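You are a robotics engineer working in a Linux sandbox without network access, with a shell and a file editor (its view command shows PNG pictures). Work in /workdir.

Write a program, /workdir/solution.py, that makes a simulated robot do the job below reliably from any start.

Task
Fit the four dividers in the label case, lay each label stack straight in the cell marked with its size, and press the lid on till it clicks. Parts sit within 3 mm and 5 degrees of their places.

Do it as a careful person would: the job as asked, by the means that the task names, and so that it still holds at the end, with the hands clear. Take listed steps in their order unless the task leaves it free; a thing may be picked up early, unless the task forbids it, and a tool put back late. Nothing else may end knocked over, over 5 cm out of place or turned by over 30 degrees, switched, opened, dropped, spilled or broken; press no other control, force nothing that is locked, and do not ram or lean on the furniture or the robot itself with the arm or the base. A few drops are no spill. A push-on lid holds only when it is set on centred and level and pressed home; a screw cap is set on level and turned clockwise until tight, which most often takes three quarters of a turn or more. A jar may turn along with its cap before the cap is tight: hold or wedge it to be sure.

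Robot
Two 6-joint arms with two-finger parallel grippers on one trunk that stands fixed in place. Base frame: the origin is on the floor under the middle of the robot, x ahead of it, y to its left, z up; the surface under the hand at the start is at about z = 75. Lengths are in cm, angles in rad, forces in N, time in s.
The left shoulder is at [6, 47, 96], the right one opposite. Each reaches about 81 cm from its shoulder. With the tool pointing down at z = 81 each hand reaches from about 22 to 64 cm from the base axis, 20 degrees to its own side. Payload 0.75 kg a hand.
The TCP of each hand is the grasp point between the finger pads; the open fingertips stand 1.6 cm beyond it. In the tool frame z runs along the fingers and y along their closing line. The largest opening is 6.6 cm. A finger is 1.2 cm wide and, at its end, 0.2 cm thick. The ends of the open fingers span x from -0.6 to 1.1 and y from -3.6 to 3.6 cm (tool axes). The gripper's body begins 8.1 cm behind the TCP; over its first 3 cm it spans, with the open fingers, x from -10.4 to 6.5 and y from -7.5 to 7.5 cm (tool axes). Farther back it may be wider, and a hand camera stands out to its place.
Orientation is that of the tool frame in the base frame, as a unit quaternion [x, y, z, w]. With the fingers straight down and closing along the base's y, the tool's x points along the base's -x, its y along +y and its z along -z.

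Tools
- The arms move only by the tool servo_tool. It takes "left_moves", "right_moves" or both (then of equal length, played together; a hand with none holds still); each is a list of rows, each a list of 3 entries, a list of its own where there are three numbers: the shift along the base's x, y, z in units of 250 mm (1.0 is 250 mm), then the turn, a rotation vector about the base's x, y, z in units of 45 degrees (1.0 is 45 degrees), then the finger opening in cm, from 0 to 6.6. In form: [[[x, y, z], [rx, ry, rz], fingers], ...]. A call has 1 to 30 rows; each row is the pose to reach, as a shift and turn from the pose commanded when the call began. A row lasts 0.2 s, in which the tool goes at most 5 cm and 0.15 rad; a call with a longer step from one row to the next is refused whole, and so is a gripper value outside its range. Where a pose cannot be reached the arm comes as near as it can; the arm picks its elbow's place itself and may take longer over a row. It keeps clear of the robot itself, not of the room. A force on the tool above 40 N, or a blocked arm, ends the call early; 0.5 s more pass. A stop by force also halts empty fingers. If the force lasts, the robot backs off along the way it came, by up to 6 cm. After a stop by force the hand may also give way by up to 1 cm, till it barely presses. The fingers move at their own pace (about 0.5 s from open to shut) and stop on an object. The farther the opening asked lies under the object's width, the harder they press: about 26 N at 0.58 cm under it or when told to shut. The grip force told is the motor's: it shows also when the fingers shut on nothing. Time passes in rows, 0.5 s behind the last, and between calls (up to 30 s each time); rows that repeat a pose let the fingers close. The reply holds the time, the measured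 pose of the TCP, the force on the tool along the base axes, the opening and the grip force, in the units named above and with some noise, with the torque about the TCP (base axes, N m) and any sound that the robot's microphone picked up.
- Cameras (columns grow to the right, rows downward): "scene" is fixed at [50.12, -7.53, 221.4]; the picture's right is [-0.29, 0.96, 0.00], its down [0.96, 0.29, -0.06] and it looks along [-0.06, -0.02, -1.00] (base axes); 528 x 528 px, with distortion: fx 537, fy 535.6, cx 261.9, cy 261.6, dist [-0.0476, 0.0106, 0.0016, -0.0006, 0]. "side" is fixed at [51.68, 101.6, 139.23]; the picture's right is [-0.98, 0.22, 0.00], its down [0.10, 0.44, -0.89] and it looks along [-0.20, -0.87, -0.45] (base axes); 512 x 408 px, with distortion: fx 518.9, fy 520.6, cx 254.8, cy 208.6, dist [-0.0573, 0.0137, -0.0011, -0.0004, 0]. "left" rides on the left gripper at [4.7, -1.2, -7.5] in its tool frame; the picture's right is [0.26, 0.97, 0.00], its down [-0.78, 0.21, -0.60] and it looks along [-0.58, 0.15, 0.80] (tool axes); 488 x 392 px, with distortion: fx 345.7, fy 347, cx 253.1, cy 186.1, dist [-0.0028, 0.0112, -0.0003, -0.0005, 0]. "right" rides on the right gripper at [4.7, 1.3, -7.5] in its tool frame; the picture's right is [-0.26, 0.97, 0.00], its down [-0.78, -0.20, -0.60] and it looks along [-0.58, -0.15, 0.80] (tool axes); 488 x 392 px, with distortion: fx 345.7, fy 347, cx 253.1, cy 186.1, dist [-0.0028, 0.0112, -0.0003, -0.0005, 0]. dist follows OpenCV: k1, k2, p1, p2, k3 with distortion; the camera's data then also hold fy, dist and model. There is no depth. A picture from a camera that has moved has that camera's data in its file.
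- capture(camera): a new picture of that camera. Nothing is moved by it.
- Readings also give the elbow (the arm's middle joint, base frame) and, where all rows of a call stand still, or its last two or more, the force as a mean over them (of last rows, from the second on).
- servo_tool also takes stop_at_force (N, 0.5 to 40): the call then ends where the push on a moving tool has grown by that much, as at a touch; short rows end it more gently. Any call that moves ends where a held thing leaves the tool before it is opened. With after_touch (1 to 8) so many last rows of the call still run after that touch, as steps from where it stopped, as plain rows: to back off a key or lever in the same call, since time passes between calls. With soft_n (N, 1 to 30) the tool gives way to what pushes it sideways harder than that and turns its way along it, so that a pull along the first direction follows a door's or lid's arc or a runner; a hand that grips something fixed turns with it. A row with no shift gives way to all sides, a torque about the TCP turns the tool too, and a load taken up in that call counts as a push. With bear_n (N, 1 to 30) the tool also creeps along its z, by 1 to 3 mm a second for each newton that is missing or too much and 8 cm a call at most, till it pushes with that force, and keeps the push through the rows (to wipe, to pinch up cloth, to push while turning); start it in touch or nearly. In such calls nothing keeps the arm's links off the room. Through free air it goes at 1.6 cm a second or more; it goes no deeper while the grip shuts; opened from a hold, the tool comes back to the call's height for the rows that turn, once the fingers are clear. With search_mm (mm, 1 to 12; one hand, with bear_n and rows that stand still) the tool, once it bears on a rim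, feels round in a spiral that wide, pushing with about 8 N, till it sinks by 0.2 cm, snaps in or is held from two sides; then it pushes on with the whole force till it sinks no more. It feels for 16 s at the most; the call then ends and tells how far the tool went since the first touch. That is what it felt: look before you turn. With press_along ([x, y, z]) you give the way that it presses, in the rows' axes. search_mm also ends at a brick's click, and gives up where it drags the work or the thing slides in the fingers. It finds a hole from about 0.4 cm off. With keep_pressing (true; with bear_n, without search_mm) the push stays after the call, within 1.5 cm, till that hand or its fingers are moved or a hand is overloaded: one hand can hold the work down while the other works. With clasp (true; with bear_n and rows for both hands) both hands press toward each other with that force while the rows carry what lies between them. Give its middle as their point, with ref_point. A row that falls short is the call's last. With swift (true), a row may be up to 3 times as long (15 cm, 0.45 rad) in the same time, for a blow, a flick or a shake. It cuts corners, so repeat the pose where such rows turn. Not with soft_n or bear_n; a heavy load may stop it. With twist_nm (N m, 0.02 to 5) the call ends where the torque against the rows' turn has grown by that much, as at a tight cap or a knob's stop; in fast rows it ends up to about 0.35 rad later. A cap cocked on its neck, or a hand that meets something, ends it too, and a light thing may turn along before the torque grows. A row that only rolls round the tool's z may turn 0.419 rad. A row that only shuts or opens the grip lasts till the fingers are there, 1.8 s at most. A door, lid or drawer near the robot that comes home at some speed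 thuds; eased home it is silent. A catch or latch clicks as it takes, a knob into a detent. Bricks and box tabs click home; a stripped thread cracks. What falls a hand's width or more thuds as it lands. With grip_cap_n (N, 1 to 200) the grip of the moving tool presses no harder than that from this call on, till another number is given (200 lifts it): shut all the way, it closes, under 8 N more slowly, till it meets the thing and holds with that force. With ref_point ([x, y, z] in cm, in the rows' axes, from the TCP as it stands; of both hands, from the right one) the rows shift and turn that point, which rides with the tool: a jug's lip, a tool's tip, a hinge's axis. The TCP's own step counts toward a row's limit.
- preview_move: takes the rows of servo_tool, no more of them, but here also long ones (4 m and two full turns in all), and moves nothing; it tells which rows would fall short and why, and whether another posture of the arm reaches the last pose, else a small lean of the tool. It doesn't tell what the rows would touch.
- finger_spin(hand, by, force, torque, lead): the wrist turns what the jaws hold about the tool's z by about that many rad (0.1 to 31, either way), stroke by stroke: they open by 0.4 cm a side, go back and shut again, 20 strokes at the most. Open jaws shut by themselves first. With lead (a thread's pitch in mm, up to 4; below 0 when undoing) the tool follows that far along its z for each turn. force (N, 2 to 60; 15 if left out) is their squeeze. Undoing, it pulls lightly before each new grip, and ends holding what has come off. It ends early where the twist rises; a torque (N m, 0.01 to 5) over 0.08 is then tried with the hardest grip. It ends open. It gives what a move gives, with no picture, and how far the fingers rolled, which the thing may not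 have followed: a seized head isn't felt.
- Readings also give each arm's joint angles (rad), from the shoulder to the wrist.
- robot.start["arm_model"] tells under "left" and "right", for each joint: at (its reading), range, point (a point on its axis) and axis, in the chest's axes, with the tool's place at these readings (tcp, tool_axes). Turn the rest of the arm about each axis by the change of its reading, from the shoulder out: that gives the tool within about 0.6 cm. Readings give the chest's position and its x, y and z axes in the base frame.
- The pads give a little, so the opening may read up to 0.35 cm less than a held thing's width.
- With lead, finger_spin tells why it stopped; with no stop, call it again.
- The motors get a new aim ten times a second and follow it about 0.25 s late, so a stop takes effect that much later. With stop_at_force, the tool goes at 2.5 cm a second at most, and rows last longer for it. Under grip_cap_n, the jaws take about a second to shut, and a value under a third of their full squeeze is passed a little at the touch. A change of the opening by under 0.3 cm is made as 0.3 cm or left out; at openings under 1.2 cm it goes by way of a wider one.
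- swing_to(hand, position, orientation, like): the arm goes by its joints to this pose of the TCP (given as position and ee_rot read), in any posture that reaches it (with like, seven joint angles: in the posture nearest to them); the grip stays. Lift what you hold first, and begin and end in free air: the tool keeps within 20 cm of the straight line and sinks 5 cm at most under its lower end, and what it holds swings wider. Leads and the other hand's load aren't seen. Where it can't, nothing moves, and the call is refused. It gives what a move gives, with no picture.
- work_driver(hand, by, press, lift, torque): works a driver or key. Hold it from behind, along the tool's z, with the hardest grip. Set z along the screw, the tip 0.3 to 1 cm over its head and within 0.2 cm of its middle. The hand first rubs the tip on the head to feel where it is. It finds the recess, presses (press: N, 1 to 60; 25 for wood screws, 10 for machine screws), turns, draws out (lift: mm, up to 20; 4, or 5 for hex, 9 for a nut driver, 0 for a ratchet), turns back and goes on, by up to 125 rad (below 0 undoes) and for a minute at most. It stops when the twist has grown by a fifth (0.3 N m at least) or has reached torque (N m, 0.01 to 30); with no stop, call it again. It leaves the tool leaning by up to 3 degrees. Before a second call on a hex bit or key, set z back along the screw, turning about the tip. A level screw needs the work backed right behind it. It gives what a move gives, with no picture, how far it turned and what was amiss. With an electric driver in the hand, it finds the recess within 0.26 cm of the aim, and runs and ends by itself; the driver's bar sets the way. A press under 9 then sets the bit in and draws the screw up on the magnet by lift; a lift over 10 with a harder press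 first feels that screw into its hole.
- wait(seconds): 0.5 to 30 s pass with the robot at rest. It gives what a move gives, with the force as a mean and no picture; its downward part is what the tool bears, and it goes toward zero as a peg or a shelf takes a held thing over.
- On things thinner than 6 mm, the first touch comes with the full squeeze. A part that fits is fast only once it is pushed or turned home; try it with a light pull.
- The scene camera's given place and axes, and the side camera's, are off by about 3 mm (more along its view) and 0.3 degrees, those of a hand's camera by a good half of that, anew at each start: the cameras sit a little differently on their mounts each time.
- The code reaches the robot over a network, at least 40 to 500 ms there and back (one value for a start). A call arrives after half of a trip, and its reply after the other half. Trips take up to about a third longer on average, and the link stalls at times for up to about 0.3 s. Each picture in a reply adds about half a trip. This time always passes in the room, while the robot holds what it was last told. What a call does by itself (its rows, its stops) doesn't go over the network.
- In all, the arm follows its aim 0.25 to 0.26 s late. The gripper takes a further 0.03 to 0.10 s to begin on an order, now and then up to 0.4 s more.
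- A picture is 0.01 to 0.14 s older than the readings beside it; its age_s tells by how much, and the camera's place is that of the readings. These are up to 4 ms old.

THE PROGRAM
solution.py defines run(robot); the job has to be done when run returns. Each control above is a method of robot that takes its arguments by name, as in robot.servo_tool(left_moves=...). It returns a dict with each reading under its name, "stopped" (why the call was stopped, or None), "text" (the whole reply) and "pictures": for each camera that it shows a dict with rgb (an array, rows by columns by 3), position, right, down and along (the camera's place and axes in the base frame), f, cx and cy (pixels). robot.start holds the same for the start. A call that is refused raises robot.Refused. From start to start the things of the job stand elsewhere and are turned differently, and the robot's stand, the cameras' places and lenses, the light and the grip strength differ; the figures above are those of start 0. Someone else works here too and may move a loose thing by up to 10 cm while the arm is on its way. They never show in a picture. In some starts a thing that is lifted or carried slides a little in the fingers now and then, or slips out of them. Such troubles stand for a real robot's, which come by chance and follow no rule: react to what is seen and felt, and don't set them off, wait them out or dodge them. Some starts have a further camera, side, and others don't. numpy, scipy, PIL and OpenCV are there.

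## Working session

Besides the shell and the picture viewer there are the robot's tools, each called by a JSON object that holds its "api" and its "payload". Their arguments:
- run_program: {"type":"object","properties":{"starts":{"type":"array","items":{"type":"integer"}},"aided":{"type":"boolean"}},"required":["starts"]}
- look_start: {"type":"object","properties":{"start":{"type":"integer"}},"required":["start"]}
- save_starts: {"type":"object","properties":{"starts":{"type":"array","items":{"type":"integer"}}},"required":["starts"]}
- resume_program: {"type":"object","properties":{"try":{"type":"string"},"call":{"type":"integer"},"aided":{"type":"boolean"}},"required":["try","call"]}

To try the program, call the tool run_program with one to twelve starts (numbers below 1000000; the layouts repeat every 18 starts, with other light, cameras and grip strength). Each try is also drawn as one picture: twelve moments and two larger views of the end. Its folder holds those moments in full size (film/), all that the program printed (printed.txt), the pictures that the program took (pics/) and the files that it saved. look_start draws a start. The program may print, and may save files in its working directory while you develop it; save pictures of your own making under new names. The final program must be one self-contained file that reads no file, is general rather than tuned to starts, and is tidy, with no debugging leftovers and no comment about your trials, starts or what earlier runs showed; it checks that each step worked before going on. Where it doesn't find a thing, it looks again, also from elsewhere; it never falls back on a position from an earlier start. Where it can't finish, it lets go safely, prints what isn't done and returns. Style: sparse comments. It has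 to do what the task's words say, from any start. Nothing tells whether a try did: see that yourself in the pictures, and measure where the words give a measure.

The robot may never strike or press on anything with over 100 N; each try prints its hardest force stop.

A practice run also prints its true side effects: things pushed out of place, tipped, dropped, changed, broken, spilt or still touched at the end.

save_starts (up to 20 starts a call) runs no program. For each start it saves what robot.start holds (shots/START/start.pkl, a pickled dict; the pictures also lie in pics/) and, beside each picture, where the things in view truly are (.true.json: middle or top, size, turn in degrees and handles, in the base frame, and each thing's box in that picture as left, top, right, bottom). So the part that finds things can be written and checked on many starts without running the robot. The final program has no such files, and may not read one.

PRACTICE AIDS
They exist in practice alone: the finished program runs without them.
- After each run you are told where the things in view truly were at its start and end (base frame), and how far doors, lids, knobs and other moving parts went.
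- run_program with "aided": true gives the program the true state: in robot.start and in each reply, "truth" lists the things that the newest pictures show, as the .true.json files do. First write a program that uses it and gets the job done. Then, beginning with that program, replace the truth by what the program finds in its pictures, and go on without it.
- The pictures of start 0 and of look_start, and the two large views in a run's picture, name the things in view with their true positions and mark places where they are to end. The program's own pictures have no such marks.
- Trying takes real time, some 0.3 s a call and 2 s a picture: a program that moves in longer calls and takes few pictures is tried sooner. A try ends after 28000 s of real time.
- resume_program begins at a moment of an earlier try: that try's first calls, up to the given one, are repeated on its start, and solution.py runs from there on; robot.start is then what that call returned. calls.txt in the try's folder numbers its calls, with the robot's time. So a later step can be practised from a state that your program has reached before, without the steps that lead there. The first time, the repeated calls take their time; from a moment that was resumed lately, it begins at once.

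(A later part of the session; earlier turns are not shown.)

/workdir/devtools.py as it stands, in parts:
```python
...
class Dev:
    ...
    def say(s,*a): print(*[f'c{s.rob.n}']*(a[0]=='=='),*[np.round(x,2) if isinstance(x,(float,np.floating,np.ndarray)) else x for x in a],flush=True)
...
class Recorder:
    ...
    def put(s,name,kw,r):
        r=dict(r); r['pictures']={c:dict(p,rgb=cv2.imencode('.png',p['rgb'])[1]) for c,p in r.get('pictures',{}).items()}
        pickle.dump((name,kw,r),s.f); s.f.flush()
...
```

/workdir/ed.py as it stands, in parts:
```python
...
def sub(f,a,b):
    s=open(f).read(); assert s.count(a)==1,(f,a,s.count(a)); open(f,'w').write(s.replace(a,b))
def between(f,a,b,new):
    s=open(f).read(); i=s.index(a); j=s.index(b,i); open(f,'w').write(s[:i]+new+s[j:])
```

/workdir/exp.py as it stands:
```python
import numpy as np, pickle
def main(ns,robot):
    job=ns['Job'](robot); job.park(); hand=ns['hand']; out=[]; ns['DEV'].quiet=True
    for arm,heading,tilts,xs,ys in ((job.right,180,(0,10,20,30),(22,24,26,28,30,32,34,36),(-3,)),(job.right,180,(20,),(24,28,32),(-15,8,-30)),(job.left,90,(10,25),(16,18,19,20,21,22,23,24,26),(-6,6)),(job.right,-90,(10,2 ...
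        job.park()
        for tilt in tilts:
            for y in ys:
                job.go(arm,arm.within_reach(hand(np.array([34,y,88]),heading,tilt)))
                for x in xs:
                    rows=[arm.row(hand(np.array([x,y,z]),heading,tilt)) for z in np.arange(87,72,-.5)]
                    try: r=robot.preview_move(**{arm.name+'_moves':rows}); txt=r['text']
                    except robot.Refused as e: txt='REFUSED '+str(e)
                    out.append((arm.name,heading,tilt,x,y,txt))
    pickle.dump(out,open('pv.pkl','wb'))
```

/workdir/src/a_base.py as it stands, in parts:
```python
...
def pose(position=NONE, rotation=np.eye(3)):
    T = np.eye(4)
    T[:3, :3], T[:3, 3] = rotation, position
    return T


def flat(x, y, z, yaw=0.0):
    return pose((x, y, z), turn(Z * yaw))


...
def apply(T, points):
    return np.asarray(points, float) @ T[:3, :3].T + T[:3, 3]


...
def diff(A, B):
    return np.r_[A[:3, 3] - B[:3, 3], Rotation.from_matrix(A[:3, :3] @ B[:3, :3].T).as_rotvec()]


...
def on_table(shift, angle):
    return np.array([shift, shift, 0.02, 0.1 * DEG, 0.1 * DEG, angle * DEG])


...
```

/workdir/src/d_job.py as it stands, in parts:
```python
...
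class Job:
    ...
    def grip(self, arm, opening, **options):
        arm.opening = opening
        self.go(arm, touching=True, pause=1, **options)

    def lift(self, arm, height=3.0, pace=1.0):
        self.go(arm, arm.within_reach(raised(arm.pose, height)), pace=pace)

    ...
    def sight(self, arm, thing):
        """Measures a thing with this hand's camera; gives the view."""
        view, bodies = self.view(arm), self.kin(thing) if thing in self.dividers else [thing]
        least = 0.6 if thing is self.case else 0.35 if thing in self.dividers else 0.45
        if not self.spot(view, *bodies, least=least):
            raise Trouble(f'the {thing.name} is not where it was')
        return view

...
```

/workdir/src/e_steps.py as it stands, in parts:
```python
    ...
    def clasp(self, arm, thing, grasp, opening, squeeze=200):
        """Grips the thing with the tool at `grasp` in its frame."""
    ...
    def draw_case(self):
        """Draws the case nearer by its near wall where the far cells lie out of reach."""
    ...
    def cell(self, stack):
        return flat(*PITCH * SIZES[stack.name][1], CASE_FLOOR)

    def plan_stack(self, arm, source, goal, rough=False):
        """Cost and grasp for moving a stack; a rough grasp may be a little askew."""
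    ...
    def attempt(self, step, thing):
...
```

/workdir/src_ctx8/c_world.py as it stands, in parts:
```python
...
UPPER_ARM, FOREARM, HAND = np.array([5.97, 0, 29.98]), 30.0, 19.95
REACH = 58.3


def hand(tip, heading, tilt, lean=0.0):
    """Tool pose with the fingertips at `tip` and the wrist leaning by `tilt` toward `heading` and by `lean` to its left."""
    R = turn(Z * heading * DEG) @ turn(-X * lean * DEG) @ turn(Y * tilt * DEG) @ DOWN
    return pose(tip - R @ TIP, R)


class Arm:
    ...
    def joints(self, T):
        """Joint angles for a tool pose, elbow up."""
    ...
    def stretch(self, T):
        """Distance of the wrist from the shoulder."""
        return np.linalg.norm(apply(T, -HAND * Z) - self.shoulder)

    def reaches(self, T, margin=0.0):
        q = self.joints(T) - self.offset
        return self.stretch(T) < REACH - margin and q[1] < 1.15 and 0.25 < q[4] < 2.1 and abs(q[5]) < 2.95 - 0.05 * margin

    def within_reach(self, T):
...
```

```bash
cd /workdir && cat src/e_steps.py
```

```text
    # ---- taking and letting go

    def clasp(self, arm, thing, grasp, opening, squeeze=200):
        """Grips the thing with the tool at `grasp` in its frame."""
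        def above(height):
            return arm.within_reach(raised(thing.pose @ grasp, height))

        arm.opening = 6.6
        thin = thing in self.dividers  # these show only from beside
        self.approach(arm, above(6) @ pose(4 * thin * Y))
        self.sight(arm, thing)
        self.go(arm, above(2.5), pace=1.5)
        if not thin:
            self.sight(arm, thing)
        DEV.true(self, thing, 'pick')  #DEV
        arm.opening = opening
        self.go(arm, above(1.6), pace=1.5, pause=1)
        self.settle(arm, above(1.6), (0.3, 0.2, 0.3), 1.0)
        self.go(arm, above(0), pace=1.0)
        self.settle(arm, above(0), (0.2, 0.12, 0.15), 1.0)
        self.grip(arm, 0, grip_cap_n=squeeze)
        if not 0.4 * thing.width < arm.gap < thing.width + 0.5:
            raise Trouble('it is not between the fingers')

    def take(self, arm, thing, grasp, opening, squeeze=200):
        self.clasp(arm, thing, grasp, opening, squeeze)
        closing = abs(grasp[:3, 1]).round()
        slide = diff(inv(thing.pose) @ arm.pose, grasp) * np.r_[1 - closing, closing]
        arm.load, thing.play = thing, np.r_[0.6 * (1 - closing) + 0.04, (5 * closing + 0.7) * DEG]
        thing.source = thing.pose
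        thing.put(arm.pose @ inv(shifted(grasp, slide)), 0.3 * thing.play + spread(0.02, 0.2), arm)
        self.lift(arm)

    def release(self, arm, opening, parent=None):
        thing, arm.load = arm.load, None
        thing.put(thing.pose, spread(0.1, 0.5), parent)
        thing.play = on_table(0.5, 3)
        self.grip(arm, opening, grip_cap_n=200)
        self.lift(arm)

    def set_down(self, arm, place):
        thing = arm.load
        self.go(arm, *self.over(arm, arm.within_reach(raised(place, 3) @ inv(thing.local)), TABLE + 8.5))
        self.spot(self.view(arm), thing)
        self.go(arm, raised(place, -0.1) @ inv(thing.local), pace=1.0, touching=True)
        if thing.pose[2, 3] > place[2, 3] + 0.8:
            raise Trouble('something is in its way')
        self.release(arm, thing.width + 1.3)
        thing.put(flat(*thing.pose[:2, 3], place[2, 3], yaw_of(thing.pose)), on_table(0.3, 4))

    def put_back(self, arm):
        self.set_down(arm, arm.load.source)

    def bring(self, thing, place, offset, bearing=None):
        """Carries the held thing over its place, with the left hand's camera watching from this side."""
        arm = thing.parent
        if not arm.reaches(self.carry_to(thing, place), -0.7):
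            self.put_back(arm)
            raise Trouble('its place is out of reach')
        ways = {arm: self.over(arm, arm.within_reach(self.carry_to(thing, pose(offset) @ place)), TABLE + 9)}
        if bearing:
            self.left.opening, ways[self.left] = 6.6, [self.watch_pose(bearing)]
        self.move(ways)

    def carry_to(self, thing, place):
        """Tool pose that brings the held thing to this place in the case's frame."""
        return self.case.pose @ place @ inv(thing.local)

    def misfit(self, thing, place):
        """Shift and turn of the thing from its place in the case, in the place's axes."""
        return diff(inv(self.case.pose @ place) @ thing.pose, pose())

    def watch(self, lid):
        """Measures the case and the lid over it with the left hand's camera; tells whether the case shows."""
        view = self.view(self.left)
        shows = self.spot(view, self.case, least=0.55)
        self.spot(view, lid, least=0.45)
        DEV.true(self, lid, 'rel', flat(0, 0, LID_SEAT))  #DEV
        return shows

    # ---- case

    def draw_case(self):
        """Draws the case nearer by its near wall where the far cells lie out of reach."""
        case = self.case

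        def reached(shift):
            cells = [pose(-shift * X) @ case.pose @ self.cell(stack) for stack in self.stacks if stack in self.todo]
            return all(self.plan_stack(self.right, cell, cell)[0] < 50 for cell in cells)

        way = next((shift for shift in np.arange(0, 15, 0.5) if reached(shift)), 15)
        if way:
            DEV.say('draw', way)  #DEV
            arm, grasp = self.right, hand(np.array([(WALL - CASE[0]) / 2, 0, CASE[2] - 0.7]), -90, 10)
            self.clasp(arm, case, grasp, 1.4, squeeze=14)
            start = arm.pose
            self.go(arm, pose(-(way + 0.5) * X) @ start, pace=0.5, touching=True)
            case.put(pose(diff(arm.pose, start)[:3] * (1, 1, 0)) @ case.pose, on_table(0.3, 2))
            self.grip(arm, 1.2, grip_cap_n=200)
            self.lift(arm)
            arm.opening = 6.6
            self.lift(arm, 5, 3)
            self.sight(arm, case)

    # ---- dividers

    def seat(self, divider):
        row = 1 if self.dividers.index(divider) < 2 else -1
        if divider.length == LONG:
            return flat(row * PITCH[0] / 2, 0, CASE_FLOOR, row * np.pi / 2)
        return flat(0, row * PITCH[1] / 2, CASE_FLOOR)

    def slanted(self, divider, gap, height, slope=0.0, across=0.0):
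        """A place over the seat, given by the divider's leading lower corner: its gap to the wall and its height."""
        half = divider.length / 2
        return self.seat(divider) @ pose((gap - half - 0.05, across, height), turn(-Y * slope)) @ pose(half * X)

    def rest(self, divider):
        """Where the divider lies on the far rim and on the floor or a long divider, beside its slots."""
        gap, (reach, height) = 1.6, (1.6, 0) if divider.length == LONG else (4.8, HIGH)
        slope = (DEPTH - height) / (divider.length + 0.1 - reach)
        return gap, height - (reach - gap) * slope, np.arctan(slope), np.sign(inv(self.seat(divider))[1, 3])

    def take_divider(self, divider):
        arm, options = self.right, []
        arm.opening = 6.6
        self.approach(arm, self.aim_camera(arm, divider.pose[:3, 3], -90, 55, 24))
        self.sight(arm, divider)
        DEV.true(self, divider, 'side')  #DEV
        for heading, flip, tilt in itertools.product((0, 180), (0, np.pi), range(-20, 31, 5)):
            grasp = hand(0.5 * Z - np.cos(heading * DEG) * tilt / 30 * X, heading, tilt)
            pick = divider.pose @ flat(0, 0, 0, flip) @ grasp
            put, rest = (self.case.pose @ place @ grasp for place in (self.seat(divider), self.slanted(divider, *self.rest(divider))))
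            if put[1, 0] > -0.5 and all(arm.reaches(raised(T, h), 1) for T in (pick, put, rest) for h in (0, 4)):
                options.append((abs(tilt - 15) + 4 * abs(arm.joints(pick) - arm.joints(put))[5], grasp, flip))
        if not options:
            raise Trouble('it or its place is out of reach')
        _, grasp, flip = min(options, key=lambda option: option[0])
        divider.local = divider.local @ flat(0, 0, 0, flip)
        self.take(arm, divider, grasp, 2.0)

    def gauge(self, divider):
        """Presses the held divider down at its rest, which sets its slope and height in the fingers."""
        arm, rest = self.right, self.slanted(divider, *self.rest(divider))
        self.bring(divider, rest, (6.5 - rest[2, 3]) * Z)
        self.sight(arm, self.case)
        DEV.true(self, divider, 'held', self.seat(divider))  #DEV
        self.go(arm, self.carry_to(divider, raised(rest, 1)), pace=1.0)
        self.go(arm, self.carry_to(divider, rest), pace=0.6, touching=True)
        self.bear(arm, 10)
        self.go(arm, arm.pose, touching=True)
        self.sight(arm, self.case)
        off = self.misfit(divider, rest)
        DEV.say('  rest', off / spread(1, 1))  #DEV
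        divider.put(self.case.pose @ rest @ twist(off * (1, 1, 0, 1, 0, 1)), spread(0.03, 0.2), arm)
        DEV.true(self, divider, 'gauged', self.seat(divider))  #DEV

    def touch_wall(self, divider, height, slope, across, leeway, reach):
        """Slides the leading end along till it pushes the case, which tells where that end is; gives the correction."""
        arm, seat, held = self.right, self.seat(divider), divider.local
        lead = min(HIGH, DEPTH - height) * np.sin(slope)
        near, goal, beyond = (self.slanted(divider, lead + gap, height, slope, across) for gap in (0.7, 0, -0.5))

        def back_off(way):
            self.go(arm, way, self.carry_to(divider, near), pace=0.6)
            self.settle(arm, self.carry_to(divider, near), (0.3, 0.15, leeway / 2), 0.7)

        back_off(raised(arm.pose, 0.4))
        for _ in range(8):
            before = self.case.pose @ seat
            self.go(arm, self.carry_to(divider, beyond), pace=0.4, touching=True)
            high = self.misfit(divider, goal)[2]
            if abs(high) > leeway:
                DEV.true(self, divider, 'missed', seat)  #DEV
                back_off(raised(self.carry_to(divider, near), max(0, high)))
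                self.sight(arm, self.case)
                continue
            self.case.loosen(np.r_[0.3 * abs(seat[:3, 0]), 0.5 * DEG * Z])
            self.sight(arm, self.case)
            DEV.true(self, divider, 'pushed', seat)  #DEV
            divider.local = divider.local @ pose(-self.misfit(divider, goal)[0] * X)
            correction, pushed = (inv(held) @ divider.local)[0, 3], (inv(self.case.pose @ seat) @ before)[0, 3]
            DEV.say('  case went', -pushed, correction)  #DEV
            if pushed > 0.11:
                return correction
            if correction > reach:
                break
        divider.local = held
        raise Trouble('it does not meet the wall')

    def push_home(self, divider):
        """Levels the divider between the rim and the ribs, lines it up, rocks it into its slots and lowers it."""
        arm, seat = self.right, self.seat(divider)

        def at(gap, height, slope=0.0, across=0.0):
            return self.carry_to(divider, self.slanted(divider, gap, height, slope, across))

        self.trim(arm, at(0, 2.2), [Y], 2)
        self.go(arm, at(-0.2, 2.05, 0.6 / divider.length), at(-0.25, 2.15), pace=0.25, touching=True)
        self.case.loosen(np.r_[0.15 * abs(seat[:3, 0]), 0.3 * DEG * Z])
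        self.sight(arm, self.case)
        DEV.true(self, divider, 'level', seat)  #DEV
        self.trim(arm, at(0, 2.15), [Y])
        DEV.peek(self, divider, 'entry', seat)  #DEV
        self.go(arm, at(0, 1.7), pace=0.25, touching=True)
        DEV.peek(self, divider, 'in', seat)  #DEV
        for across in (0.2, -0.2, 0):
            self.trim(arm, at(0, 1.7, across=across), [Y], 2)
            DEV.peek(self, divider, 'rocked', seat)  #DEV
        for height in (1.3, 0.9, 0.5, -0.1):
            self.go(arm, at(0.05, height), pace=0.4, touching=True)
            DEV.peek(self, divider, 'lower', seat)  #DEV
            if self.misfit(divider, seat)[2] > min(height + 0.9, 1.75):
                break
        else:
            self.bear(arm, 4)
        DEV.say('  down', self.misfit(divider, seat) / spread(1, 1), arm.force)  #DEV
        if self.misfit(divider, seat)[2] > 0.3:
            raise Trouble('it sticks above its place')
        self.go(arm, arm.pose, touching=True)
        self.release(arm, 1.3, self.case)
        divider.put(self.case.pose @ seat, spread(0.03, 0.2), self.case)
        DEV.peek(self, divider, 'placed', seat)  #DEV

    def fit_divider(self, divider):
        if not self.right.load:
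            self.draw_case()
            self.take_divider(divider)
        _, height, slope, across = self.rest(divider)
        for _ in range(2):
            self.gauge(divider)
            if abs(self.touch_wall(divider, height + 0.35, slope, across, leeway=0.4, reach=2.0)) < 0.45:
                break
        self.touch_wall(divider, 2.34, 0.7 / divider.length, 0, leeway=0.22, reach=0.6)
        self.push_home(divider)

    # ---- stacks

    def cell(self, stack):
        return flat(*PITCH * SIZES[stack.name][1], CASE_FLOOR)

    def plan_stack(self, arm, source, goal, rough=False):
        """Cost and grasp for moving a stack; a rough grasp may be a little askew."""
        options = [(np.inf, None)]
        skews = range(0, 16, 5) if rough else [0]
        for tilt, lean, skew in itertools.product((10, 15, 20, 25, 30, 35), skews, skews):
            grasp = hand((STACK[2] - 0.75 + 0.49 * np.sin(tilt * DEG)) * Z, (90 + skew) * arm.side, tilt, lean * arm.side)
            room = REACH - max(arm.stretch(raised(T @ grasp, h)) for T in (source, goal) for h in (0, 3))
            if room > 0.3 and all(arm.reaches(T @ grasp) for T in (source, goal)):
                options.append((tilt + 3 * lean + 4 * skew + 15 * max(0, 2 - room), grasp))
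        return min(options, key=lambda option: option[0])

    def pass_on(self, stack):
        """The left hand sets the stack down where the right one reaches it."""
        arm, options = self.left, []
        for yaw in range(0, -36, -5):
            goal = flat(*self.relay, TRAY_FLOOR, yaw * DEG)
            cost, grasp = self.plan_stack(arm, stack.pose, goal, rough=True)
            options.append((cost + self.plan_stack(self.right, goal, self.case.pose @ self.cell(stack))[0] - 0.3 * yaw, goal, grasp))
        cost, goal, grasp = min(options, key=lambda option: option[0])
        if cost == np.inf:
            raise Trouble('it is out of reach')
        self.take(arm, stack, grasp, 3.8, squeeze=14)
        self.set_down(arm, goal)

    def fetch_stack(self, stack):
        self.draw_case()
        goal = self.case.pose @ self.cell(stack)
        if all(self.plan_stack(arm, stack.pose, goal)[1] is None for arm in self.arms):
            self.pass_on(stack)
        arm = min(self.arms, key=lambda arm: self.plan_stack(arm, stack.pose, goal)[0])
        grasp = self.plan_stack(arm, stack.pose, goal)[1]
        if grasp is None:
            raise Trouble('it is out of reach')
        if stack.parent is self.case:
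            self.take(arm, stack, raised(grasp, min(self.clearance(stack, grasp), 0.25)), 3.3, squeeze=14)
        else:
            self.take(arm, stack, grasp, 3.8, squeeze=14)

    def clearance(self, stack, tool):
        """How much higher tilted fingers must stay in a cell beside a wall."""
        return 0.016 * max(0, np.arccos(-tool[2, 2]) / DEG - 15) * abs(SIZES[stack.name][1][0])

    def lower(self, stack, height):
        arm, target = stack.parent, self.carry_to(stack, raised(self.cell(stack), height))
        self.go(arm, target, pace=1.0)
        self.settle(arm, target, (0.2, 0.2, 0.3), 1.5)

    def lay_stack(self, stack):
        if stack.parent not in self.arms:
            self.fetch_stack(stack)
        arm, cell = stack.parent, self.cell(stack)
        inward = -Y * cell[1, 3] * (cell[1, 3] * arm.side > 0)  # over its own row, an arm sees little of the case
        self.bring(stack, cell, inward + 5.5 * Z)
        self.spot(self.sight(arm, self.case), stack)
        DEV.true(self, stack, 'rel', cell)  #DEV
        if inward.any():
            self.bring(stack, cell, 5.5 * Z)
        self.lower(stack, 3.0)
        view = self.view(arm)
        self.world.fit(view, [self.case], least=0.6)
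        self.spot(view, stack)
        DEV.true(self, stack, 'rel', cell)  #DEV
        self.lower(stack, 1.1)
        height = 0.12 + self.clearance(stack, arm.pose)
        low = self.carry_to(stack, raised(cell, height))
        self.go(arm, raised(low, 0.08), pace=0.6)
        self.settle(arm, low, (0.3, 0.3, 0.14), 1.5, 2)
        self.trim(arm, low, tries=4)
        off = self.misfit(stack, cell)
        DEV.say('  down', off / spread(1, 1), height)  #DEV
        if off[2] > height + 0.6:
            raise Trouble('something is in its way')
        self.release(arm, arm.gap + (0.4 if cell[0, 3] else 0.8), self.case)
        stack.put(self.case.pose @ cell @ flat(*off[:2], 0, off[5]), on_table(0.15, 2), self.case)
        arm.opening = 6.6
        self.go(arm, arm.within_reach(pose(0.7 * inward + 3 * Z) @ arm.pose), pace=3)
        if not self.spot(self.sight(arm, self.case), stack):
            raise Trouble('it does not show in its cell')
        DEV.true(self, stack, 'placed', cell)  #DEV
        off = self.misfit(stack, cell)
        if np.hypot(*off[:2]) > 0.21 or abs(off[5]) > 3.5 * DEG:
            raise Trouble('it lies askew')

    # ---- lid

    def close_lid(self, lid):
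        arm, seat = self.right, flat(0, 0, LID_SEAT)
        if not arm.load:
            grasps = [hand((LID[2] + 0.35) * Z, -90, tilt) for tilt in range(0, 31, 5)]
            grasps = [g for g in grasps if all(arm.reaches(raised(T @ g, 4), 1) for T in (lid.pose, self.case.pose @ seat))]
            if not grasps:
                raise Trouble('it is out of reach')
            self.take(arm, lid, grasps[0], 3.5)
        self.snapped = False
        self.bring(lid, seat, 4.5 * Z, 125)
        shows = self.watch(lid)
        self.move({arm: [self.carry_to(lid, raised(seat, 2.5))], self.left: [self.watch_pose(90)]})
        if not (self.watch(lid) and shows):
            raise Trouble('the case is not where it was')
        for _ in range(3):
            self.settle(arm, self.carry_to(lid, raised(seat, 1.0)), (0.08, 0.08, 0.2), 0.5, 4)
            self.watch(lid)
            self.settle(arm, self.carry_to(lid, raised(seat, 0.9)), (0.08, 0.08, 0.2), 0.5)
            self.go(arm, self.carry_to(lid, raised(seat, 0.1)), pace=0.4, touching=True)
            self.press(arm, 36)
            if not self.snapped:
                self.play({arm: [arm.harder(12)]}, pause=2)
            DEV.say('snapped', self.snapped, arm.force, self.misfit(lid, seat) / spread(1, 1))  #DEV
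            if self.snapped:
                break
            self.lift(arm, 2)
            self.watch(lid)
        else:
            raise Trouble('it does not click')
        self.go(arm, arm.pose, touching=True)
        self.release(arm, 3.5, self.case)
        DEV.true(self, lid, 'placed', seat)  #DEV

    # ---- the whole job

    def regroup(self, thing, closer):
        """Backs off and finds the case and what is loose anew."""
        for arm in self.arms:
            if arm.pose[2, 3] < TABLE + 7:
                if not arm.load:
                    self.grip(arm, min(arm.gap + 0.4, 6.6))
                self.lift(arm, 4)
        self.survey(dict.fromkeys(self.kin(thing) + [self.case]), closer)

    def attempt(self, step, thing):
        for count in range(6):
            DEV.say('==', thing.name, count); DEV.save(self)  #DEV
            try:
                if count:
                    self.regroup(thing, closer=count % 3 == 0)
                return step(thing)
            except (Trouble, self.robot.Refused) as trouble:
                print(f'{thing.name}: {trouble}')
                DEV.trouble(self, thing)  #DEV
        raise Trouble(f'gave up on the {thing.name}')

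    def prepare(self):
        self.survey([self.case])
        self.attempt(self.calibrate, self.case)
        self.survey(self.todo)
        self.relay = min((stack.pose[:2, 3] for stack in self.stacks), key=sum) - 0.5

    def work(self):
        while self.todo:
            thing, step = self.todo[0], self.close_lid
            if thing in self.dividers:
                step = self.fit_divider
            elif thing in self.stacks:
                step = self.lay_stack
                thing = min(self.todo[:-1], key=lambda stack: np.linalg.norm(stack.pose[:2, 3] - self.relay))
            self.attempt(step, thing)
            self.todo.remove(thing)

    def leave(self):
        """Puts back what is still held and takes the hands away."""
        for arm in self.arms:
            with contextlib.suppress(Trouble, self.robot.Refused):
                if arm.load:
                    self.put_back(arm)
            with contextlib.suppress(Trouble, self.robot.Refused):
                if arm.load:
                    self.release(arm, arm.gap + 1)
        with contextlib.suppress(Trouble, self.robot.Refused):
            self.park()


def run(robot):
    job = Job(robot)
    try:
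        job.prepare()
        job.work()
    except (Trouble, robot.Refused) as trouble:
        print(f'{trouble}; not done: ' + ', '.join(thing.name for thing in job.todo))
    finally:
        job.leave()
```

```bash
cd /workdir && cp -r src src_ctx9 && cat ed.py && cat > e1.py <<'EOF'
from ed import *
sub(C, """REACH = 58.3
""", """REACH = 58.3
HOUSING = [(-10.4, 0, -8.1), (0, -7.5, -8.1), (0, 7.5, -8.1)]
TRUNK = (83, 83.5, 92, 98), (22, 17.7, 14.7, 0)  # heights, and how far ahead the housing has to stay there
""")
sub(C, """        q = self.joints(T) - self.offset
        return self.stretch(T) < REACH - margin and q[1] < 1.15 and 0.25 < q[4] < 2.1 and abs(q[5]) < 2.95 - 0.05 * margin
""", """        q, (x, _, z) = self.joints(T) - self.offset, apply(T, HOUSING).T
        if self.stretch(T) > REACH - margin or (x < np.interp(z - 0.3 * margin, *TRUNK) + margin).any():
            return False
        return q[1] < 1.15 and 0.25 < q[4] < 2.1 and abs(q[5]) < 2.95 - 0.05 * margin
""")
between(E, "    def draw_case(self):", "    # ---- dividers", '''    def draw_case(self):
        """Draws the case nearer or farther by one of its walls where cells lie out of reach."""
        case = self.case

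        def reached(shift):
            cells = (pose(shift * X) @ case.pose @ self.cell(stack) for stack in self.stacks if stack in self.todo)
            return all(self.plan_stack(self.right, cell, cell)[0] < 50 for cell in cells)

        sign = 1 if case.pose[0, 3] < NEAR else -1
        way = next((shift for shift in np.arange(0, 15, 0.5) if reached(sign * shift)), 15)
        if way:
            DEV.say('draw', sign * way)  #DEV
            arm, grasp = self.right, hand(np.array([sign * (CASE[0] - WALL) / 2, 0, CASE[2] - 0.7]), -90, 10)
            self.clasp(arm, case, grasp, 1.4, squeeze=14)
            start = arm.pose
            self.go(arm, pose(sign * (way + 0.5) * X) @ start, pace=0.5, touching=True)
            case.put(pose(diff(arm.pose, start)[:3] * (1, 1, 0)) @ case.pose, on_table(0.3, 2))
            self.grip(arm, 1.2, grip_cap_n=200)
            self.lift(arm)
            arm.opening = 6.6
            self.lift(arm, 5, 3)
            self.sight(arm, case)

''')
sub(C, "REACH = 58.3\n", "REACH, NEAR = 58.3, 38.5\n")
sub(E, """        return flat(0, row * PITCH[1] / 2, CASE_FLOOR)
""", """        return flat(0, row * PITCH[1] / 2, CASE_FLOOR, np.pi * self.cramped)
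""")
sub(E, """        self.attempt(self.calibrate, self.case)
""", """        self.attempt(self.calibrate, self.case)
        self.cramped = self.case.pose[0, 3] < NEAR  # then the short dividers push the case away from the trunk
""")
sub(D, "        self.snapped = False\n\n    # ---- moving", "        self.snapped = self.cramped = False\n\n    # ---- moving")
sub(E, """        skews = range(0, 16, 5) if rough else [0]
        for tilt, lean, skew in itertools.product((10, 15, 20, 25, 30, 35), skews, skews):
""", """        leans, skews = (range(-15, 16, 5), range(0, 16, 5)) if rough else ([0], [0])
        for tilt, lean, skew in itertools.product((10, 15, 20, 25, 30, 35), leans, skews):
""")
sub(E, "tilt + 3 * lean + 4 * skew", "tilt + 3 * abs(lean) + 4 * skew")
EOF
python e1.py && cp exp_full.py exp.py && cat exp.py && cat t39.py && python t39.py 024 | head -40
```

```text
A,B,C,D,E=['src/%s.py'%p for p in ('a_base','b_see','c_world','d_job','e_steps')]
def sub(f,a,b):
    s=open(f).read(); assert s.count(a)==1,(f,a,s.count(a)); open(f,'w').write(s.replace(a,b))
def between(f,a,b,new):
    s=open(f).read(); i=s.index(a); j=s.index(b,i); open(f,'w').write(s[:i]+new+s[j:])
def main(ns,robot):
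    ns['run'](robot); robot.capture(camera='scene')
import devtools,glob,re,sys,pickle,numpy as np
from scipy.spatial.transform import Rotation as Ro
for d in sorted(sum([glob.glob(f'runs/{a}_*') for a in sys.argv[1:]],[])):
    f=open(d+'/tape.pkl','rb'); n=-1; rows=[]
    while True:
        try: name,kw,r=pickle.load(f)
        except Exception: break
        n+=1
        for l in r['text'].split('\n'):
            if 'out of reach' in l or 'short by' in l:
                s=l.split()[0]; z=Ro.from_quat(r[s+'_ee_rot']).as_matrix()
                rows.append((n,s[0],np.round(r[s+'_position'],1),np.round(z[:,2],2),np.round(z[:,0],2),re.sub(r'.*\(row \d+: ','',l)[:70]))
    print(d,len(rows)); last=-9
    for q in rows:
        if q[0]>last+12: print('   ',*q)
        last=q[0]
runs/024_start1104 0
runs/024_start1181 0
runs/024_start1221 47
    134 r [31.3  2.9 77.1] [ 0.33  0.   -0.94] [ 0.94 -0.01  0.33] the arm would meet the robot's body; short by 0.3 cm and 0.0 rad)
    175 r [29.7 -3.2 77.6] [ 0.31 -0.01 -0.95] [ 0.95 -0.04  0.31] the arm would meet the robot's body; short by 0.5 cm and 0.0 rad)
    208 r [28.8 -3.2 77.6] [ 0.31 -0.02 -0.95] [ 0.95 -0.07  0.31] the arm would meet the robot's body; short by 0.5 cm and 0.0 rad)
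    241 r [28.1 -3.2 77.6] [ 0.32 -0.02 -0.95] [ 0.94 -0.09  0.32] the arm would meet the robot's body; short by 0.7 cm and 0.0 rad)
    261 r [29.7 -2.  79.5] [ 0.37 -0.01 -0.93] [ 0.92 -0.08  0.37] the arm would meet the robot's body; short by 0.5 cm and 0.017 rad)
    286 r [27.3 -2.7 77.7] [ 0.32 -0.02 -0.95] [ 0.94 -0.12  0.32] the arm would meet the robot's body; short by 0.6 cm and 0.0 rad)
    323 r [26.8 -2.3 77.7] [ 0.32 -0.03 -0.95] [ 0.94 -0.13  0.33] the arm would meet the robot's body; short by 0.3 cm and 0.0 rad)
    364 r [26.1 -2.  77.8] [ 0.34 -0.03 -0.94] [ 0.93 -0.15  0.34] the arm would meet the robot's body; short by 0.4 cm and 0.0 rad)
    440 l [23.2  1.6 80.6] [ 0.   -0.13 -0.99] [-0.23 -0.96  0.13] the arm would meet the robot's body; short by 0.7 cm and 0.0 rad)
    471 l [21.6 -4.1 80.2] [ 0.01 -0.14 -0.99] [-0.23 -0.96  0.14] the arm would meet the robot's body; short by 0.5 cm and 0.0 rad)
    545 l [21.6 -4.6 80.3] [ 0.02 -0.14 -0.99] [-0.22 -0.97  0.13] the arm would meet the robot's body; short by 0.8 cm and 0.0 rad)
runs/024_start2002 0
runs/024_start2014 0
runs/024_start2038 0
```

```bash
cd /workdir && cat summ.py && cat devtools.py && cat wrapper.py && python summ.py 024
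```

```text
import sys,re,glob
for d in sorted(glob.glob(f'runs/{sys.argv[1]}_*'),key=lambda d:int(d.split('start')[1])):
    L=open(d+'/log.txt').read().splitlines()
    t=[l for l in L if l.startswith('  t') and l[3].isdigit()]
    print('##',d,t[-1].split()[:2] if t else '', 'fits',sum(l.startswith('  fit') for l in L),'FAIL',sum(l.endswith('FAIL') for l in L))
    head=''; pl=[]
    for l in L:
        if re.match(r'c\d+ ==',l): head=l
        elif l.startswith('placed'):
            m=re.search(r'true \[(.*?)\] (\S+) (\S+)',l)
            if m:
                x=[float(v) for v in m.group(1).split()]; pl.append(f"{head.split()[2][:5]}:{(x[0]**2+x[1]**2)**.5:.2f}/{m.group(2)}"+(f"/z{x[2]:.1f}t{m.group(3)}" if abs(x[2])>.11 or int(m.group(3))>1 else ''))
        elif l.startswith('  missed'): print('   ',head,'missed')
        elif l.startswith('snapped False') or l.startswith('draw'): print('   ',head,l[:100])
        elif re.match(r'[\w ]+: |gave up|Traceback|  File|\w+Error|not found',l): print('   ',head,'|',l[:200])
    print('   ',' '.join(pl))
import numpy as np, cv2, pickle, os, time, gzip
np.set_printoptions(precision=2,suppress=True,linewidth=200)
PARTS=['a_base','b_see','c_world','d_job','e_steps']
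def source(dev=True):
    s=''.join(open(f'/workdir/src/{p}.py').read() for p in PARTS if os.path.exists(f'/workdir/src/{p}.py'))
    if not dev: s=''.join(l for l in s.splitlines(True) if not l.rstrip().endswith('#DEV'))
    return s
class Dev:
    def __init__(s,out='fits',draw=True): s.n=0; s.k=0; s.out=out; s.draw=draw; s.ns=None; s.quiet=False; s.pic=0; os.makedirs(out,exist_ok=True)
    def say(s,*a): print(*[f'c{s.rob.n}']*(a[0]=='=='),*[np.round(x,2) if isinstance(x,(float,np.floating,np.ndarray)) else x for x in a],flush=True)
    def save(s,job):
        class P(pickle.Pickler):
            def persistent_id(_,o): return 'robot' if o is job.robot else None
        if isinstance(s.rob,Recorder): P(open(f'job{s.rob.n}.pkl','wb')).dump(job)
    def true(s,job,thing,label,place=None):
        ns=s.ns; tr=s.rob.last.get('truth'); tr=tr.get('things') if isinstance(tr,dict) else tr; out=[]
        if place is not None: out+=[job.misfit(thing,place)/ns['spread'](1,1)]
        if tr:
            name='label stack' if thing in job.stacks else 'case lid' if thing is job.lid else 'label case' if thing is job.case else thing.name
            c=[t for t in tr if t['name']==name]; k=[t for t in tr if t['name']=='label case']
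            if c:
                t=min(c,key=lambda t:np.linalg.norm(t['centre']-thing.pose[:3,3]-[0,0,1]))
                if place is None: out+=['true-est',np.array(t['centre'][:2])-thing.pose[:2,3]]
                elif k:
                    C=ns['flat'](*k[0]['centre'][:2],75,np.radians(k[0]['yaw']+90))@place; T=ns['flat'](*t['centre'][:2],t['foot_top_z'][0],np.radians(t['yaw']+90*('divider' not in name)))
                    d=ns['inv'](C)@T; out+=['true',d[:3,3],int(round((np.degrees(ns['yaw_of'](d))+90)%180-90)),t['tilt']]
        s.say(' '*2*(label!='placed')+label,*out)
    def peek(s,job,thing,label,place=None):
        if getattr(s,'peeking',False): s.rob.capture(camera='scene'); s.true(job,thing,label,place)
    def trouble(s,job,thing):
        if isinstance(s.rob,Recorder): s.say('  (trouble at call',s.rob.n,')')
    def restore(s,path):
        class U(pickle.Unpickler):
            def persistent_load(_,o): return s.rob
        return U(open(path,'rb')).load()
    def move(s,L):
        ns=s.ns; r=s.reply
        if s.quiet and not r['stopped']: return
        for arm,t in L['ways'].items():
            e=ns['diff'](arm.pose,t[-1]) if t else np.zeros(6)
            print(f"  t{r['time']:.0f} c{s.rob.n} {arm.name[0]} n{len(L['aims'][arm])}",np.round(arm.pose[:3,3],1),'err',np.round(e[:3]*10,1),np.round(e[3:]*57.3,1),'F',np.round(arm.force),'g',arm.gap,(r['stopped'] or '')[:110],' '.join(x for x in r['text'].split('\n') if any(w in x.lower() for w in ('sound','click','thud','heard'))),flush=True)
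    def fit(s,L):
        view,seen=L['view'],L['seen']; good=(abs(L['miss'])<1.2)&(L['trust']>.1); hue=seen.right_hues(view); ok=not(L['share']<L['least'] or L['surprise']>80 or hue<.45)
        s.n+=1; names='+'.join(b.name[:5] for b in L['bodies']) if len(L['bodies'])<4 else f"{L['bodies'][0].name[:5]}+{len(L['bodies'])-1}"
        rms=np.sqrt(np.mean(L['miss'][good]**2)) if good.any() else 9
        print(f"  fit{s.n} {view.camera.parent.name[0]} {names} n{len(good)} share {L['share']:.2f} rms {rms:.2f} sur {L['surprise']:.0f} hue {hue:.2f}",'' if ok else 'FAIL',flush=True)
        if s.draw:
            z=2; im=cv2.resize(((view.rgb/255)**.8*255).astype(np.uint8)[:,:,::-1],None,fx=z,fy=z,interpolation=cv2.INTER_CUBIC).copy()
            cv2.drawContours(im,cv2.findContours(cv2.resize(view.mask,None,fx=z,fy=z),cv2.RETR_LIST,cv2.CHAIN_APPROX_SIMPLE)[0],-1,(160,90,0),1)
            for u,g in zip(view.project(seen.points()),good): cv2.circle(im,tuple(np.round(((u+.5)*z-.5)*8).astype(int)),12,(0,255,0) if g else (0,0,255),-1,cv2.LINE_AA,3)
            cv2.imwrite(f'{s.out}/{s.n:03d}.jpg',im,[cv2.IMWRITE_JPEG_QUALITY,88])
class Recorder:
    def __init__(s,robot):
        s.robot=robot; s.start=robot.start; s.Refused=robot.Refused; s.f=open('tape.pkl','wb'); s.n=0; s.last=robot.start; s.put('start',{},robot.start)
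    def put(s,name,kw,r):
        r=dict(r); r['pictures']={c:dict(p,rgb=cv2.imencode('.png',p['rgb'])[1]) for c,p in r.get('pictures',{}).items()}
        pickle.dump((name,kw,r),s.f); s.f.flush()
    def __getattr__(s,name):
        def call(**kw):
            r=getattr(s.robot,name)(**kw); s.n+=1; s.last=r; s.put(name,kw,r); return r
        return call
def tape(path):
    out=[]
    with open(path+'/tape.pkl','rb') as f:
        while True:
            try: name,kw,r=pickle.load(f)
            except Exception: return out
            for p in r['pictures'].values(): p['rgb']=cv2.imdecode(p['rgb'],1)
            out.append((name,kw,r))
class End(BaseException): pass
class Replay:
    class Refused(Exception): pass
    def __init__(s,path): s.t=tape(path); s.start=s.last=s.t[0][2]; s.n=0
    def __getattr__(s,name):
        def call(**kw):
            if s.n+1>=len(s.t): raise End('tape end')
            n,k,r=s.t[s.n+1]
            if n!=name or k.get('camera')!=kw.get('camera'): raise End(f'diverged at {s.n+1}: {name} {kw.get("camera")} vs {n} {k.get("camera")}')
            s.n+=1; s.last=r; return r
        return call
def load(rob=None,out='fits',draw=True):
    import types,sys
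    m=types.ModuleType('sol'); sys.modules['sol']=m; ns=m.__dict__
    D=Dev(out,draw); ns['DEV']=D; D.ns=ns; D.rob=rob
    exec(compile(source(),'sol','exec'),ns); return ns
import sys; sys.path.insert(0,'/workdir')
import devtools, contextlib, traceback
def run(robot):
    rob=devtools.Recorder(robot); ns=devtools.load(rob); e={}
    with open('log.txt','w') as f, contextlib.redirect_stdout(f):
        try:
            exec(open('/workdir/exp.py').read(),e); e['main'](ns,rob)
        except Exception: traceback.print_exc(file=f)
## runs/024_start1104 ['t595', 'c464'] fits 127 FAIL 0
    c56 == long divider 0 | long divider: it sticks above its place
    c332 == L 0 | L: it is out of reach
    XL:0.08/0 S:0.13/0 5XL:0.15/0 6XL:0.03/0 XXXL:0.05/-1 L:0.03/-1 M:0.09/0 4XL:0.10/0 XXL:0.14/0 lid:0.00/0
## runs/024_start1181 ['t671', 'c523'] fits 146 FAIL 2
    c95 == short divider 0 missed
    c141 == short divider 0 missed
    c211 == S 0 | S: the S is not where it was
    XL:0.06/0 S:0.20/-1 5XL:0.05/-1 6XL:0.30/0 XXXL:0.10/0 L:0.12/-1 M:0.15/-1 4XL:0.12/0 XXL:0.00/-1 lid:0.00/0
## runs/024_start1221 ['t853', 'c578'] fits 121 FAIL 1
    c137 == short divider 0 | short divider: it sticks above its place
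    c176 == short divider 1 | short divider: it sticks above its place
    c209 == short divider 2 | short divider: it sticks above its place
    c242 == short divider 3 | short divider: it sticks above its place
    c287 == short divider 4 | short divider: it sticks above its place
    c412 == 5XL 0 | 5XL: it lies askew
    c457 == 6XL 0 | 6XL: something is in its way
    c478 == 6XL 1 | 6XL: something is in its way
    c494 == 6XL 2 | 6XL: something is in its way
    c510 == 6XL 3 | 6XL: not found: M, 4XL
    c537 == 6XL 4 | 6XL: something is in its way
    c554 == 6XL 5 | 6XL: something is in its way
    c554 == 6XL 5 | gave up on the 6XL; not done: L, M, XXXL, XXL, 6XL, 4XL, lid
    XL:0.17/0 S:0.12/0 5XL:0.25/0 5XL:0.16/0
## runs/024_start2002 ['t856', 'c568'] fits 155 FAIL 0
    c16 == long divider 0 draw 1.0
    c75 == long divider 0 | long divider: it sticks above its place
    c390 == L 0 | L: it lies askew
    XL:0.08/0 S:0.21/-1 5XL:0.10/-1 6XL:0.12/-1 XXXL:0.16/-1 L:0.18/0 L:0.18/0 M:0.05/0 4XL:0.21/1 XXL:0.10/0 lid:0.00/0
## runs/024_start2014 ['t868', 'c578'] fits 161 FAIL 5
    c11 == long divider 0 draw 3.0
    c11 == long divider 0 missed
    c225 == S 0 | S: it lies askew
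    c492 == XXL 0 | XXL: the case is not where it was
    XL:0.13/0 S:0.41/0 S:0.32/0 5XL:0.15/0 6XL:0.13/0 XXXL:0.13/0 L:0.17/0 M:0.15/0 4XL:0.13/1 XXL:0.10/0 lid:0.00/0
## runs/024_start2038 ['t811', 'c577'] fits 155 FAIL 6
    c15 == long divider 0 draw 1.0
    c15 == long divider 0 missed
    c15 == long divider 0 missed
    c240 == S 0 | S: the S is not where it was
    c406 == 4XL 0 | 4XL: the case is not where it was
    c494 == 6XL 0 | 6XL: the 6XL is not where it was
    XL:0.08/0 S:0.10/0 5XL:0.24/-1 XXXL:0.08/-1 L:0.12/0 M:0.06/-1 4XL:0.08/0 XXL:0.14/0 6XL:0.07/-1 lid:0.00/-1
```

```bash
cd /workdir && awk '/== S 0/,/== 5XL 0/' runs/024_start2014/log.txt | cut -c1-200
```

```text
c225 == S 0
  t367 c226 l n10 [54.4  7.5 83.4] err [ -3.3   1.6 -10.6] [ 0.6  0.6 -0.3] F [-0.  0.  2.] g 6.6  
  t367 c226 r n10 [ 34.2 -33.6  93. ] err [ 1.6  1.8 14.2] [ 0.9 -0.7  0.1] F [ 4.  0. -1.] g 6.6  
  fit50 l finge n58 share 0.84 rms 0.18 sur 0 hue 1.00 
  fit51 l S n76 share 0.92 rms 0.49 sur 3 hue 1.00 
  t369 c228 l n4 [55.6  7.2 81. ] err [2.2 0.7 0. ] [ 0.1 -0.3  0.4] F [-8.  3.  1.] g 6.6  
  fit52 l S n76 share 0.79 rms 0.40 sur 1 hue 0.70 
  pick true-est [-0.24  0.28]
  t372 c230 l n1 [55.4  7.1 80. ] err [ 0.8  0.1 -0.9] [-0.3  0.3  0.3] F [-6.  4.  1.] g 3.79  
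  t373 c231 l n3 [55.1  7.2 78.4] err [-2.5  1.1 -1. ] [-0.1  0.7 -0.3] F [-0.  0.  1.] g 3.79  
  t374 c232 l n2 [55.3  7.  78.3] err [-1.  -0.7 -2.1] [ 0.2 -0.4  0.2] F [ 3. -1. -0.] g 3.79  
  t375 c233 l n1 [55.5  7.2 78.6] err [0.9 1.2 1.4] [ 0.1 -0.1 -0. ] F [-7.  4.  2.] g 3.79  
  t377 c234 l n1 [55.5  7.2 78.6] err [0. 0. 0.] [0. 0. 0.] F [-4.  1.  1.] g 2.62  
  t378 c235 l n5 [55.4  7.2 81.3] err [-0.3 -0.3 -3.8] [0.  0.8 0.1] F [ 1. -2. -3.] g 2.62  
  t380 c236 l n5 [48.7  7.5 82.3] err [-0.6 -0.7  6.6] [-0.8 -0.5 -0.3] F [ 1. -1.  2.] g 2.62  
  fit53 l S n32 share 1.00 rms 0.21 sur 0 hue 0.53 
  t383 c238 l n5 [48.8  7.4 78.7] err [ 0.6 -1.3  1.9] [-0.3  0.1  0.2] F [-7.  4.  4.] g 2.62  
  t384 c239 l n1 [48.7  7.4 78.5] err [0. 0. 0.] [0. 0. 0.] F [-4.  3.  1.] g 4.04  
  t386 c240 l n5 [48.7  7.3 81.2] err [ 0.1 -1.1 -3.3] [ 0.1  0.5 -0. ] F [ 1. -1. -3.] g 4.04  
  t389 c241 r n13 [47.5  4.9 83.1] err [ -3.8  -0.2 -13.9] [-1.2  0.3  0.3] F [-0. -1.  2.] g 6.6  
  t389 c241 l n10 [34.4 27.9 92.9] err [ 3.8 -0.3 14. ] [ 0.1 -1.1 -0.1] F [ 4. -2. -1.] g 4.04  
  fit54 r S n76 share 0.70 rms 0.55 sur 2 hue 1.00 
  t391 c243 r n2 [48.   4.7 81. ] err [ 3.4 -3.  -0.3] [-0.3  0.2 -0.4] F [1. 1. 2.] g 6.6  
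  fit55 r S n66 share 0.81 rms 0.51 sur 3 hue 1.00 
  pick true-est [-0.    0.19]
  t393 c245 r n1 [47.6  5.  80.2] err [-0.3 -0.1  0.6] [ 0.1  0.1 -0. ] F [1. 1. 2.] g 3.79  
  t394 c246 r n3 [47.7  5.1 78.6] err [1.4 1.  1. ] [ 0.1 -0.3  0.1] F [-1. -1.  2.] g 3.79  
  t396 c247 r n1 [47.7  5.2 78.6] err [0. 0. 0.] [0. 0. 0.] F [-6. -6.  2.] g 2.66  
  t398 c248 r n5 [47.7  5.2 81.1] err [-0.6 -0.  -5.3] [-0.6  0.3 -0.2] F [ 2.  2. -4.] g 2.66  
  t400 c249 r n5 [54.2 -7.6 84.2] err [ 3.  -2.7  1.3] [ 0.9  0.7 -0.4] F [ 7.  5. -3.] g 2.66  
  fit56 r case n186 share 0.86 rms 0.24 sur 1 hue 1.00 
  fit57 r S n29 share 1.00 rms 0.21 sur 0 hue 1.00 
  rel [ 0.25 -0.14  5.74  0.69  0.89 -0.34] true [ 0.3  -0.11  5.6 ] -1 1
  t402 c251 r n5 [53.6 -7.1 82. ] err [-3.   3.   4.3] [ 0.3 -0.   0.4] F [2. 0. 1.] g 2.66  
  t403 c252 r n2 [54.  -7.4 81.5] err [ 0.4 -0.6 -0.5] [-0.2 -0.1  0.3] F [-5. -2.  2.] g 2.66  
  fit58 r case n145 share 0.78 rms 0.26 sur 3 hue 1.00 
  fit59 r S n29 share 1.00 rms 0.28 sur 0 hue 1.00 
  rel [ 0.14 -0.1   2.95 -0.27 -0.16  0.25] true [ 0.1  -0.12  2.8 ] 0 0
  t405 c254 r n4 [53.9 -7.4 79.7] err [ 0.5 -0.5  0.2] [-0.1 -0.2 -0.2] F [ 2. -0.  2.] g 2.66  
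  t407 c255 r n3 [54.  -7.1 79.3] err [1.2 2.  2.3] [ 0.6 -0.5  0. ] F [1. 1. 1.] g 2.66  
  t408 c256 r n1 [53.8 -7.3 79. ] err [-0.6  0.3  0.4] [0.1 0.  0.1] F [1. 0. 2.] g 2.66  
    trim 0 [-0.02 -0.06] -0.11
  down [-0.07  0.03  0.48  0.1   0.05  0.11] 0.45
  t410 c257 r n1 [53.6 -7.4 78.8] err [0. 0. 0.] [0. 0. 0.] F [-4. -3.  1.] g 3.04  
  t412 c258 r n5 [53.4 -7.4 81.4] err [-1.8 -0.7 -4.1] [-0.3  0.8  0. ] F [ 1.  1. -3.] g 3.04  
  t413 c259 r n2 [53.5 -7.4 84.2] err [ 1.1  0.2 -1.6] [ 0.1 -0.2 -0.1] F [ 1.  1. -4.] g 6.6  
  fit60 r case n325 share 0.81 rms 0.27 sur 1 hue 0.99 
  fit61 r S n46 share 0.72 rms 0.55 sur 3 hue 1.00 
placed [-0.34 -0.05  0.    0.   -0.    0.32] true [-0.41 -0.06  0.  ] 0 0
S: it lies askew
  (trouble at call 260 )
c260 == S 1
  t418 c261 l n8 [12.  22.3 99.9] err [0.1 0.4 1.9] [-0.1 -0.4 -0.3] F [ 0. -1. -2.] g 4.04  
  t418 c261 r n19 [ 12.4 -22.2 101.5] err [ 3.8  1.3 17.4] [ 1.  -1.2  0.6] F [2. 4. 1.] g 6.6  
case 0.76 [ 48.5  -11.75] -3.0
L 0.81 [61.75 14.  ] -6.0
M 0.62 [50.25 22.75] -6.0
XXXL 0.79 [61.   5.5] -6.0
XXL 0.76 [62.25 22.  ] 6.0
6XL 0.75 [55.75 14.25] -6.0
5XL 0.78 [49.5 14.5] 0.0
4XL 0.72 [56.25 22.5 ] 0.0
  t423 c263 r n15 [53.3 -7.5 83.4] err [ -2.1  -4.5 -13.5] [-0.9  1.2 -0.1] F [1. 0. 1.] g 6.6  
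  t423 c263 l n7 [33.8 28.  91.1] err [-1.6 -1.1 -4.6] [0.4 0.9 0. ] F [-0.  0.  2.] g 4.04  
  fit62 r S n46 share 1.00 rms 0.65 sur 2 hue 1.00 
  t425 c265 r n2 [53.6 -7.5 81.4] err [-0.3 -0.4  0.4] [-0.1 -0.   0.1] F [2. 1. 1.] g 6.6  
  fit63 r S n46 share 1.00 rms 0.31 sur 2 hue 1.00 
  pick true-est [-0.06  0.22]
  t426 c267 r n1 [53.6 -7.5 80.4] err [-0.1 -0.2 -0.2] [-0.2  0.   0.1] F [ 0. -0.  2.] g 3.3  
  t428 c268 r n2 [53.5 -7.4 78.8] err [-0.8  1.  -0.3] [ 0.1 -0.1  0.2] F [0. 1. 2.] g 3.3  
  t429 c269 r n1 [53.4 -7.3 78.6] err [0. 0. 0.] [0. 0. 0.] F [-0.  0.  1.] g 2.66  
  t431 c270 r n5 [53.4 -7.3 81.1] err [-0.4  0.5 -5.2] [-0.   0.3 -0.1] F [ 1.  0. -5.] g 2.66  
  t432 c271 r n1 [54.  -7.1 84.2] err [0.4 1.8 1.3] [-0.1  0.  -0.1] F [ 1.  1. -3.] g 2.66  
  fit64 r case n206 share 0.82 rms 0.25 sur 2 hue 0.99 
  fit65 r S n31 share 1.00 rms 0.29 sur 1 hue 1.00 
  rel [ 0.06  0.27  5.73 -0.3   0.18  0.12] true [0.07 0.28 5.6 ] 0 0
  t434 c273 r n5 [53.8 -7.4 82. ] err [-0.5  0.3  4. ] [0.1 0.1 0.2] F [0. 1. 2.] g 2.66  
  t435 c274 r n1 [54.  -7.5 81.6] err [ 0.7 -0.9  0.4] [ 0.2 -0.4 -0.3] F [1. 0. 2.] g 2.66  
  fit66 r case n163 share 0.84 rms 0.33 sur 1 hue 1.00 
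  fit67 r S n31 share 1.00 rms 0.32 sur 0 hue 1.00 
  rel [ 0.07 -0.08  3.01  0.35 -0.32 -0.41] true [ 0.1  -0.12  2.8 ] -1 1
  t438 c276 r n4 [53.8 -7.2 79.6] err [-0.5  1.8 -0.3] [ 0.1 -0.2  0.2] F [-6. -4.  2.] g 2.66  
  t439 c277 r n2 [54.  -7.5 79.3] err [ 1.5 -0.7  2.7] [ 0.1 -0.3 -0.1] F [1. 0. 2.] g 2.66  
  t440 c278 r n1 [53.8 -7.4 78.9] err [-1.2  0.3 -0.7] [-0.2  0.1  0.1] F [-6. -4.  1.] g 2.66  
    trim 2 [-0.   -0.04] 0.15
  down [-0.03 -0.02  0.08 -0.43 -0.07 -0.14] 0.37
  t444 c281 r n1 [53.9 -7.4 78.7] err [0. 0. 0.] [0. 0. 0.] F [-7. -4.  1.] g 3.04  
  t445 c282 r n5 [53.9 -7.4 81.2] err [-0.4  0.1 -5.5] [-0.4  0.5  0.2] F [ 1. -0. -3.] g 3.04  
  t447 c283 r n2 [53.9 -7.3 84.2] err [ 0.7  0.9 -0.1] [ 0.1  0.3 -0.1] F [ 4.  2. -3.] g 6.6  
  fit68 r case n349 share 0.79 rms 0.32 sur 6 hue 0.99 
  fit69 r S n46 share 0.77 rms 0.45 sur 1 hue 1.00 
placed [-0.19 -0.01  0.    0.   -0.   -0.45] true [-0.32  0.04  0.  ] 0 0
c284 == 5XL 0
```

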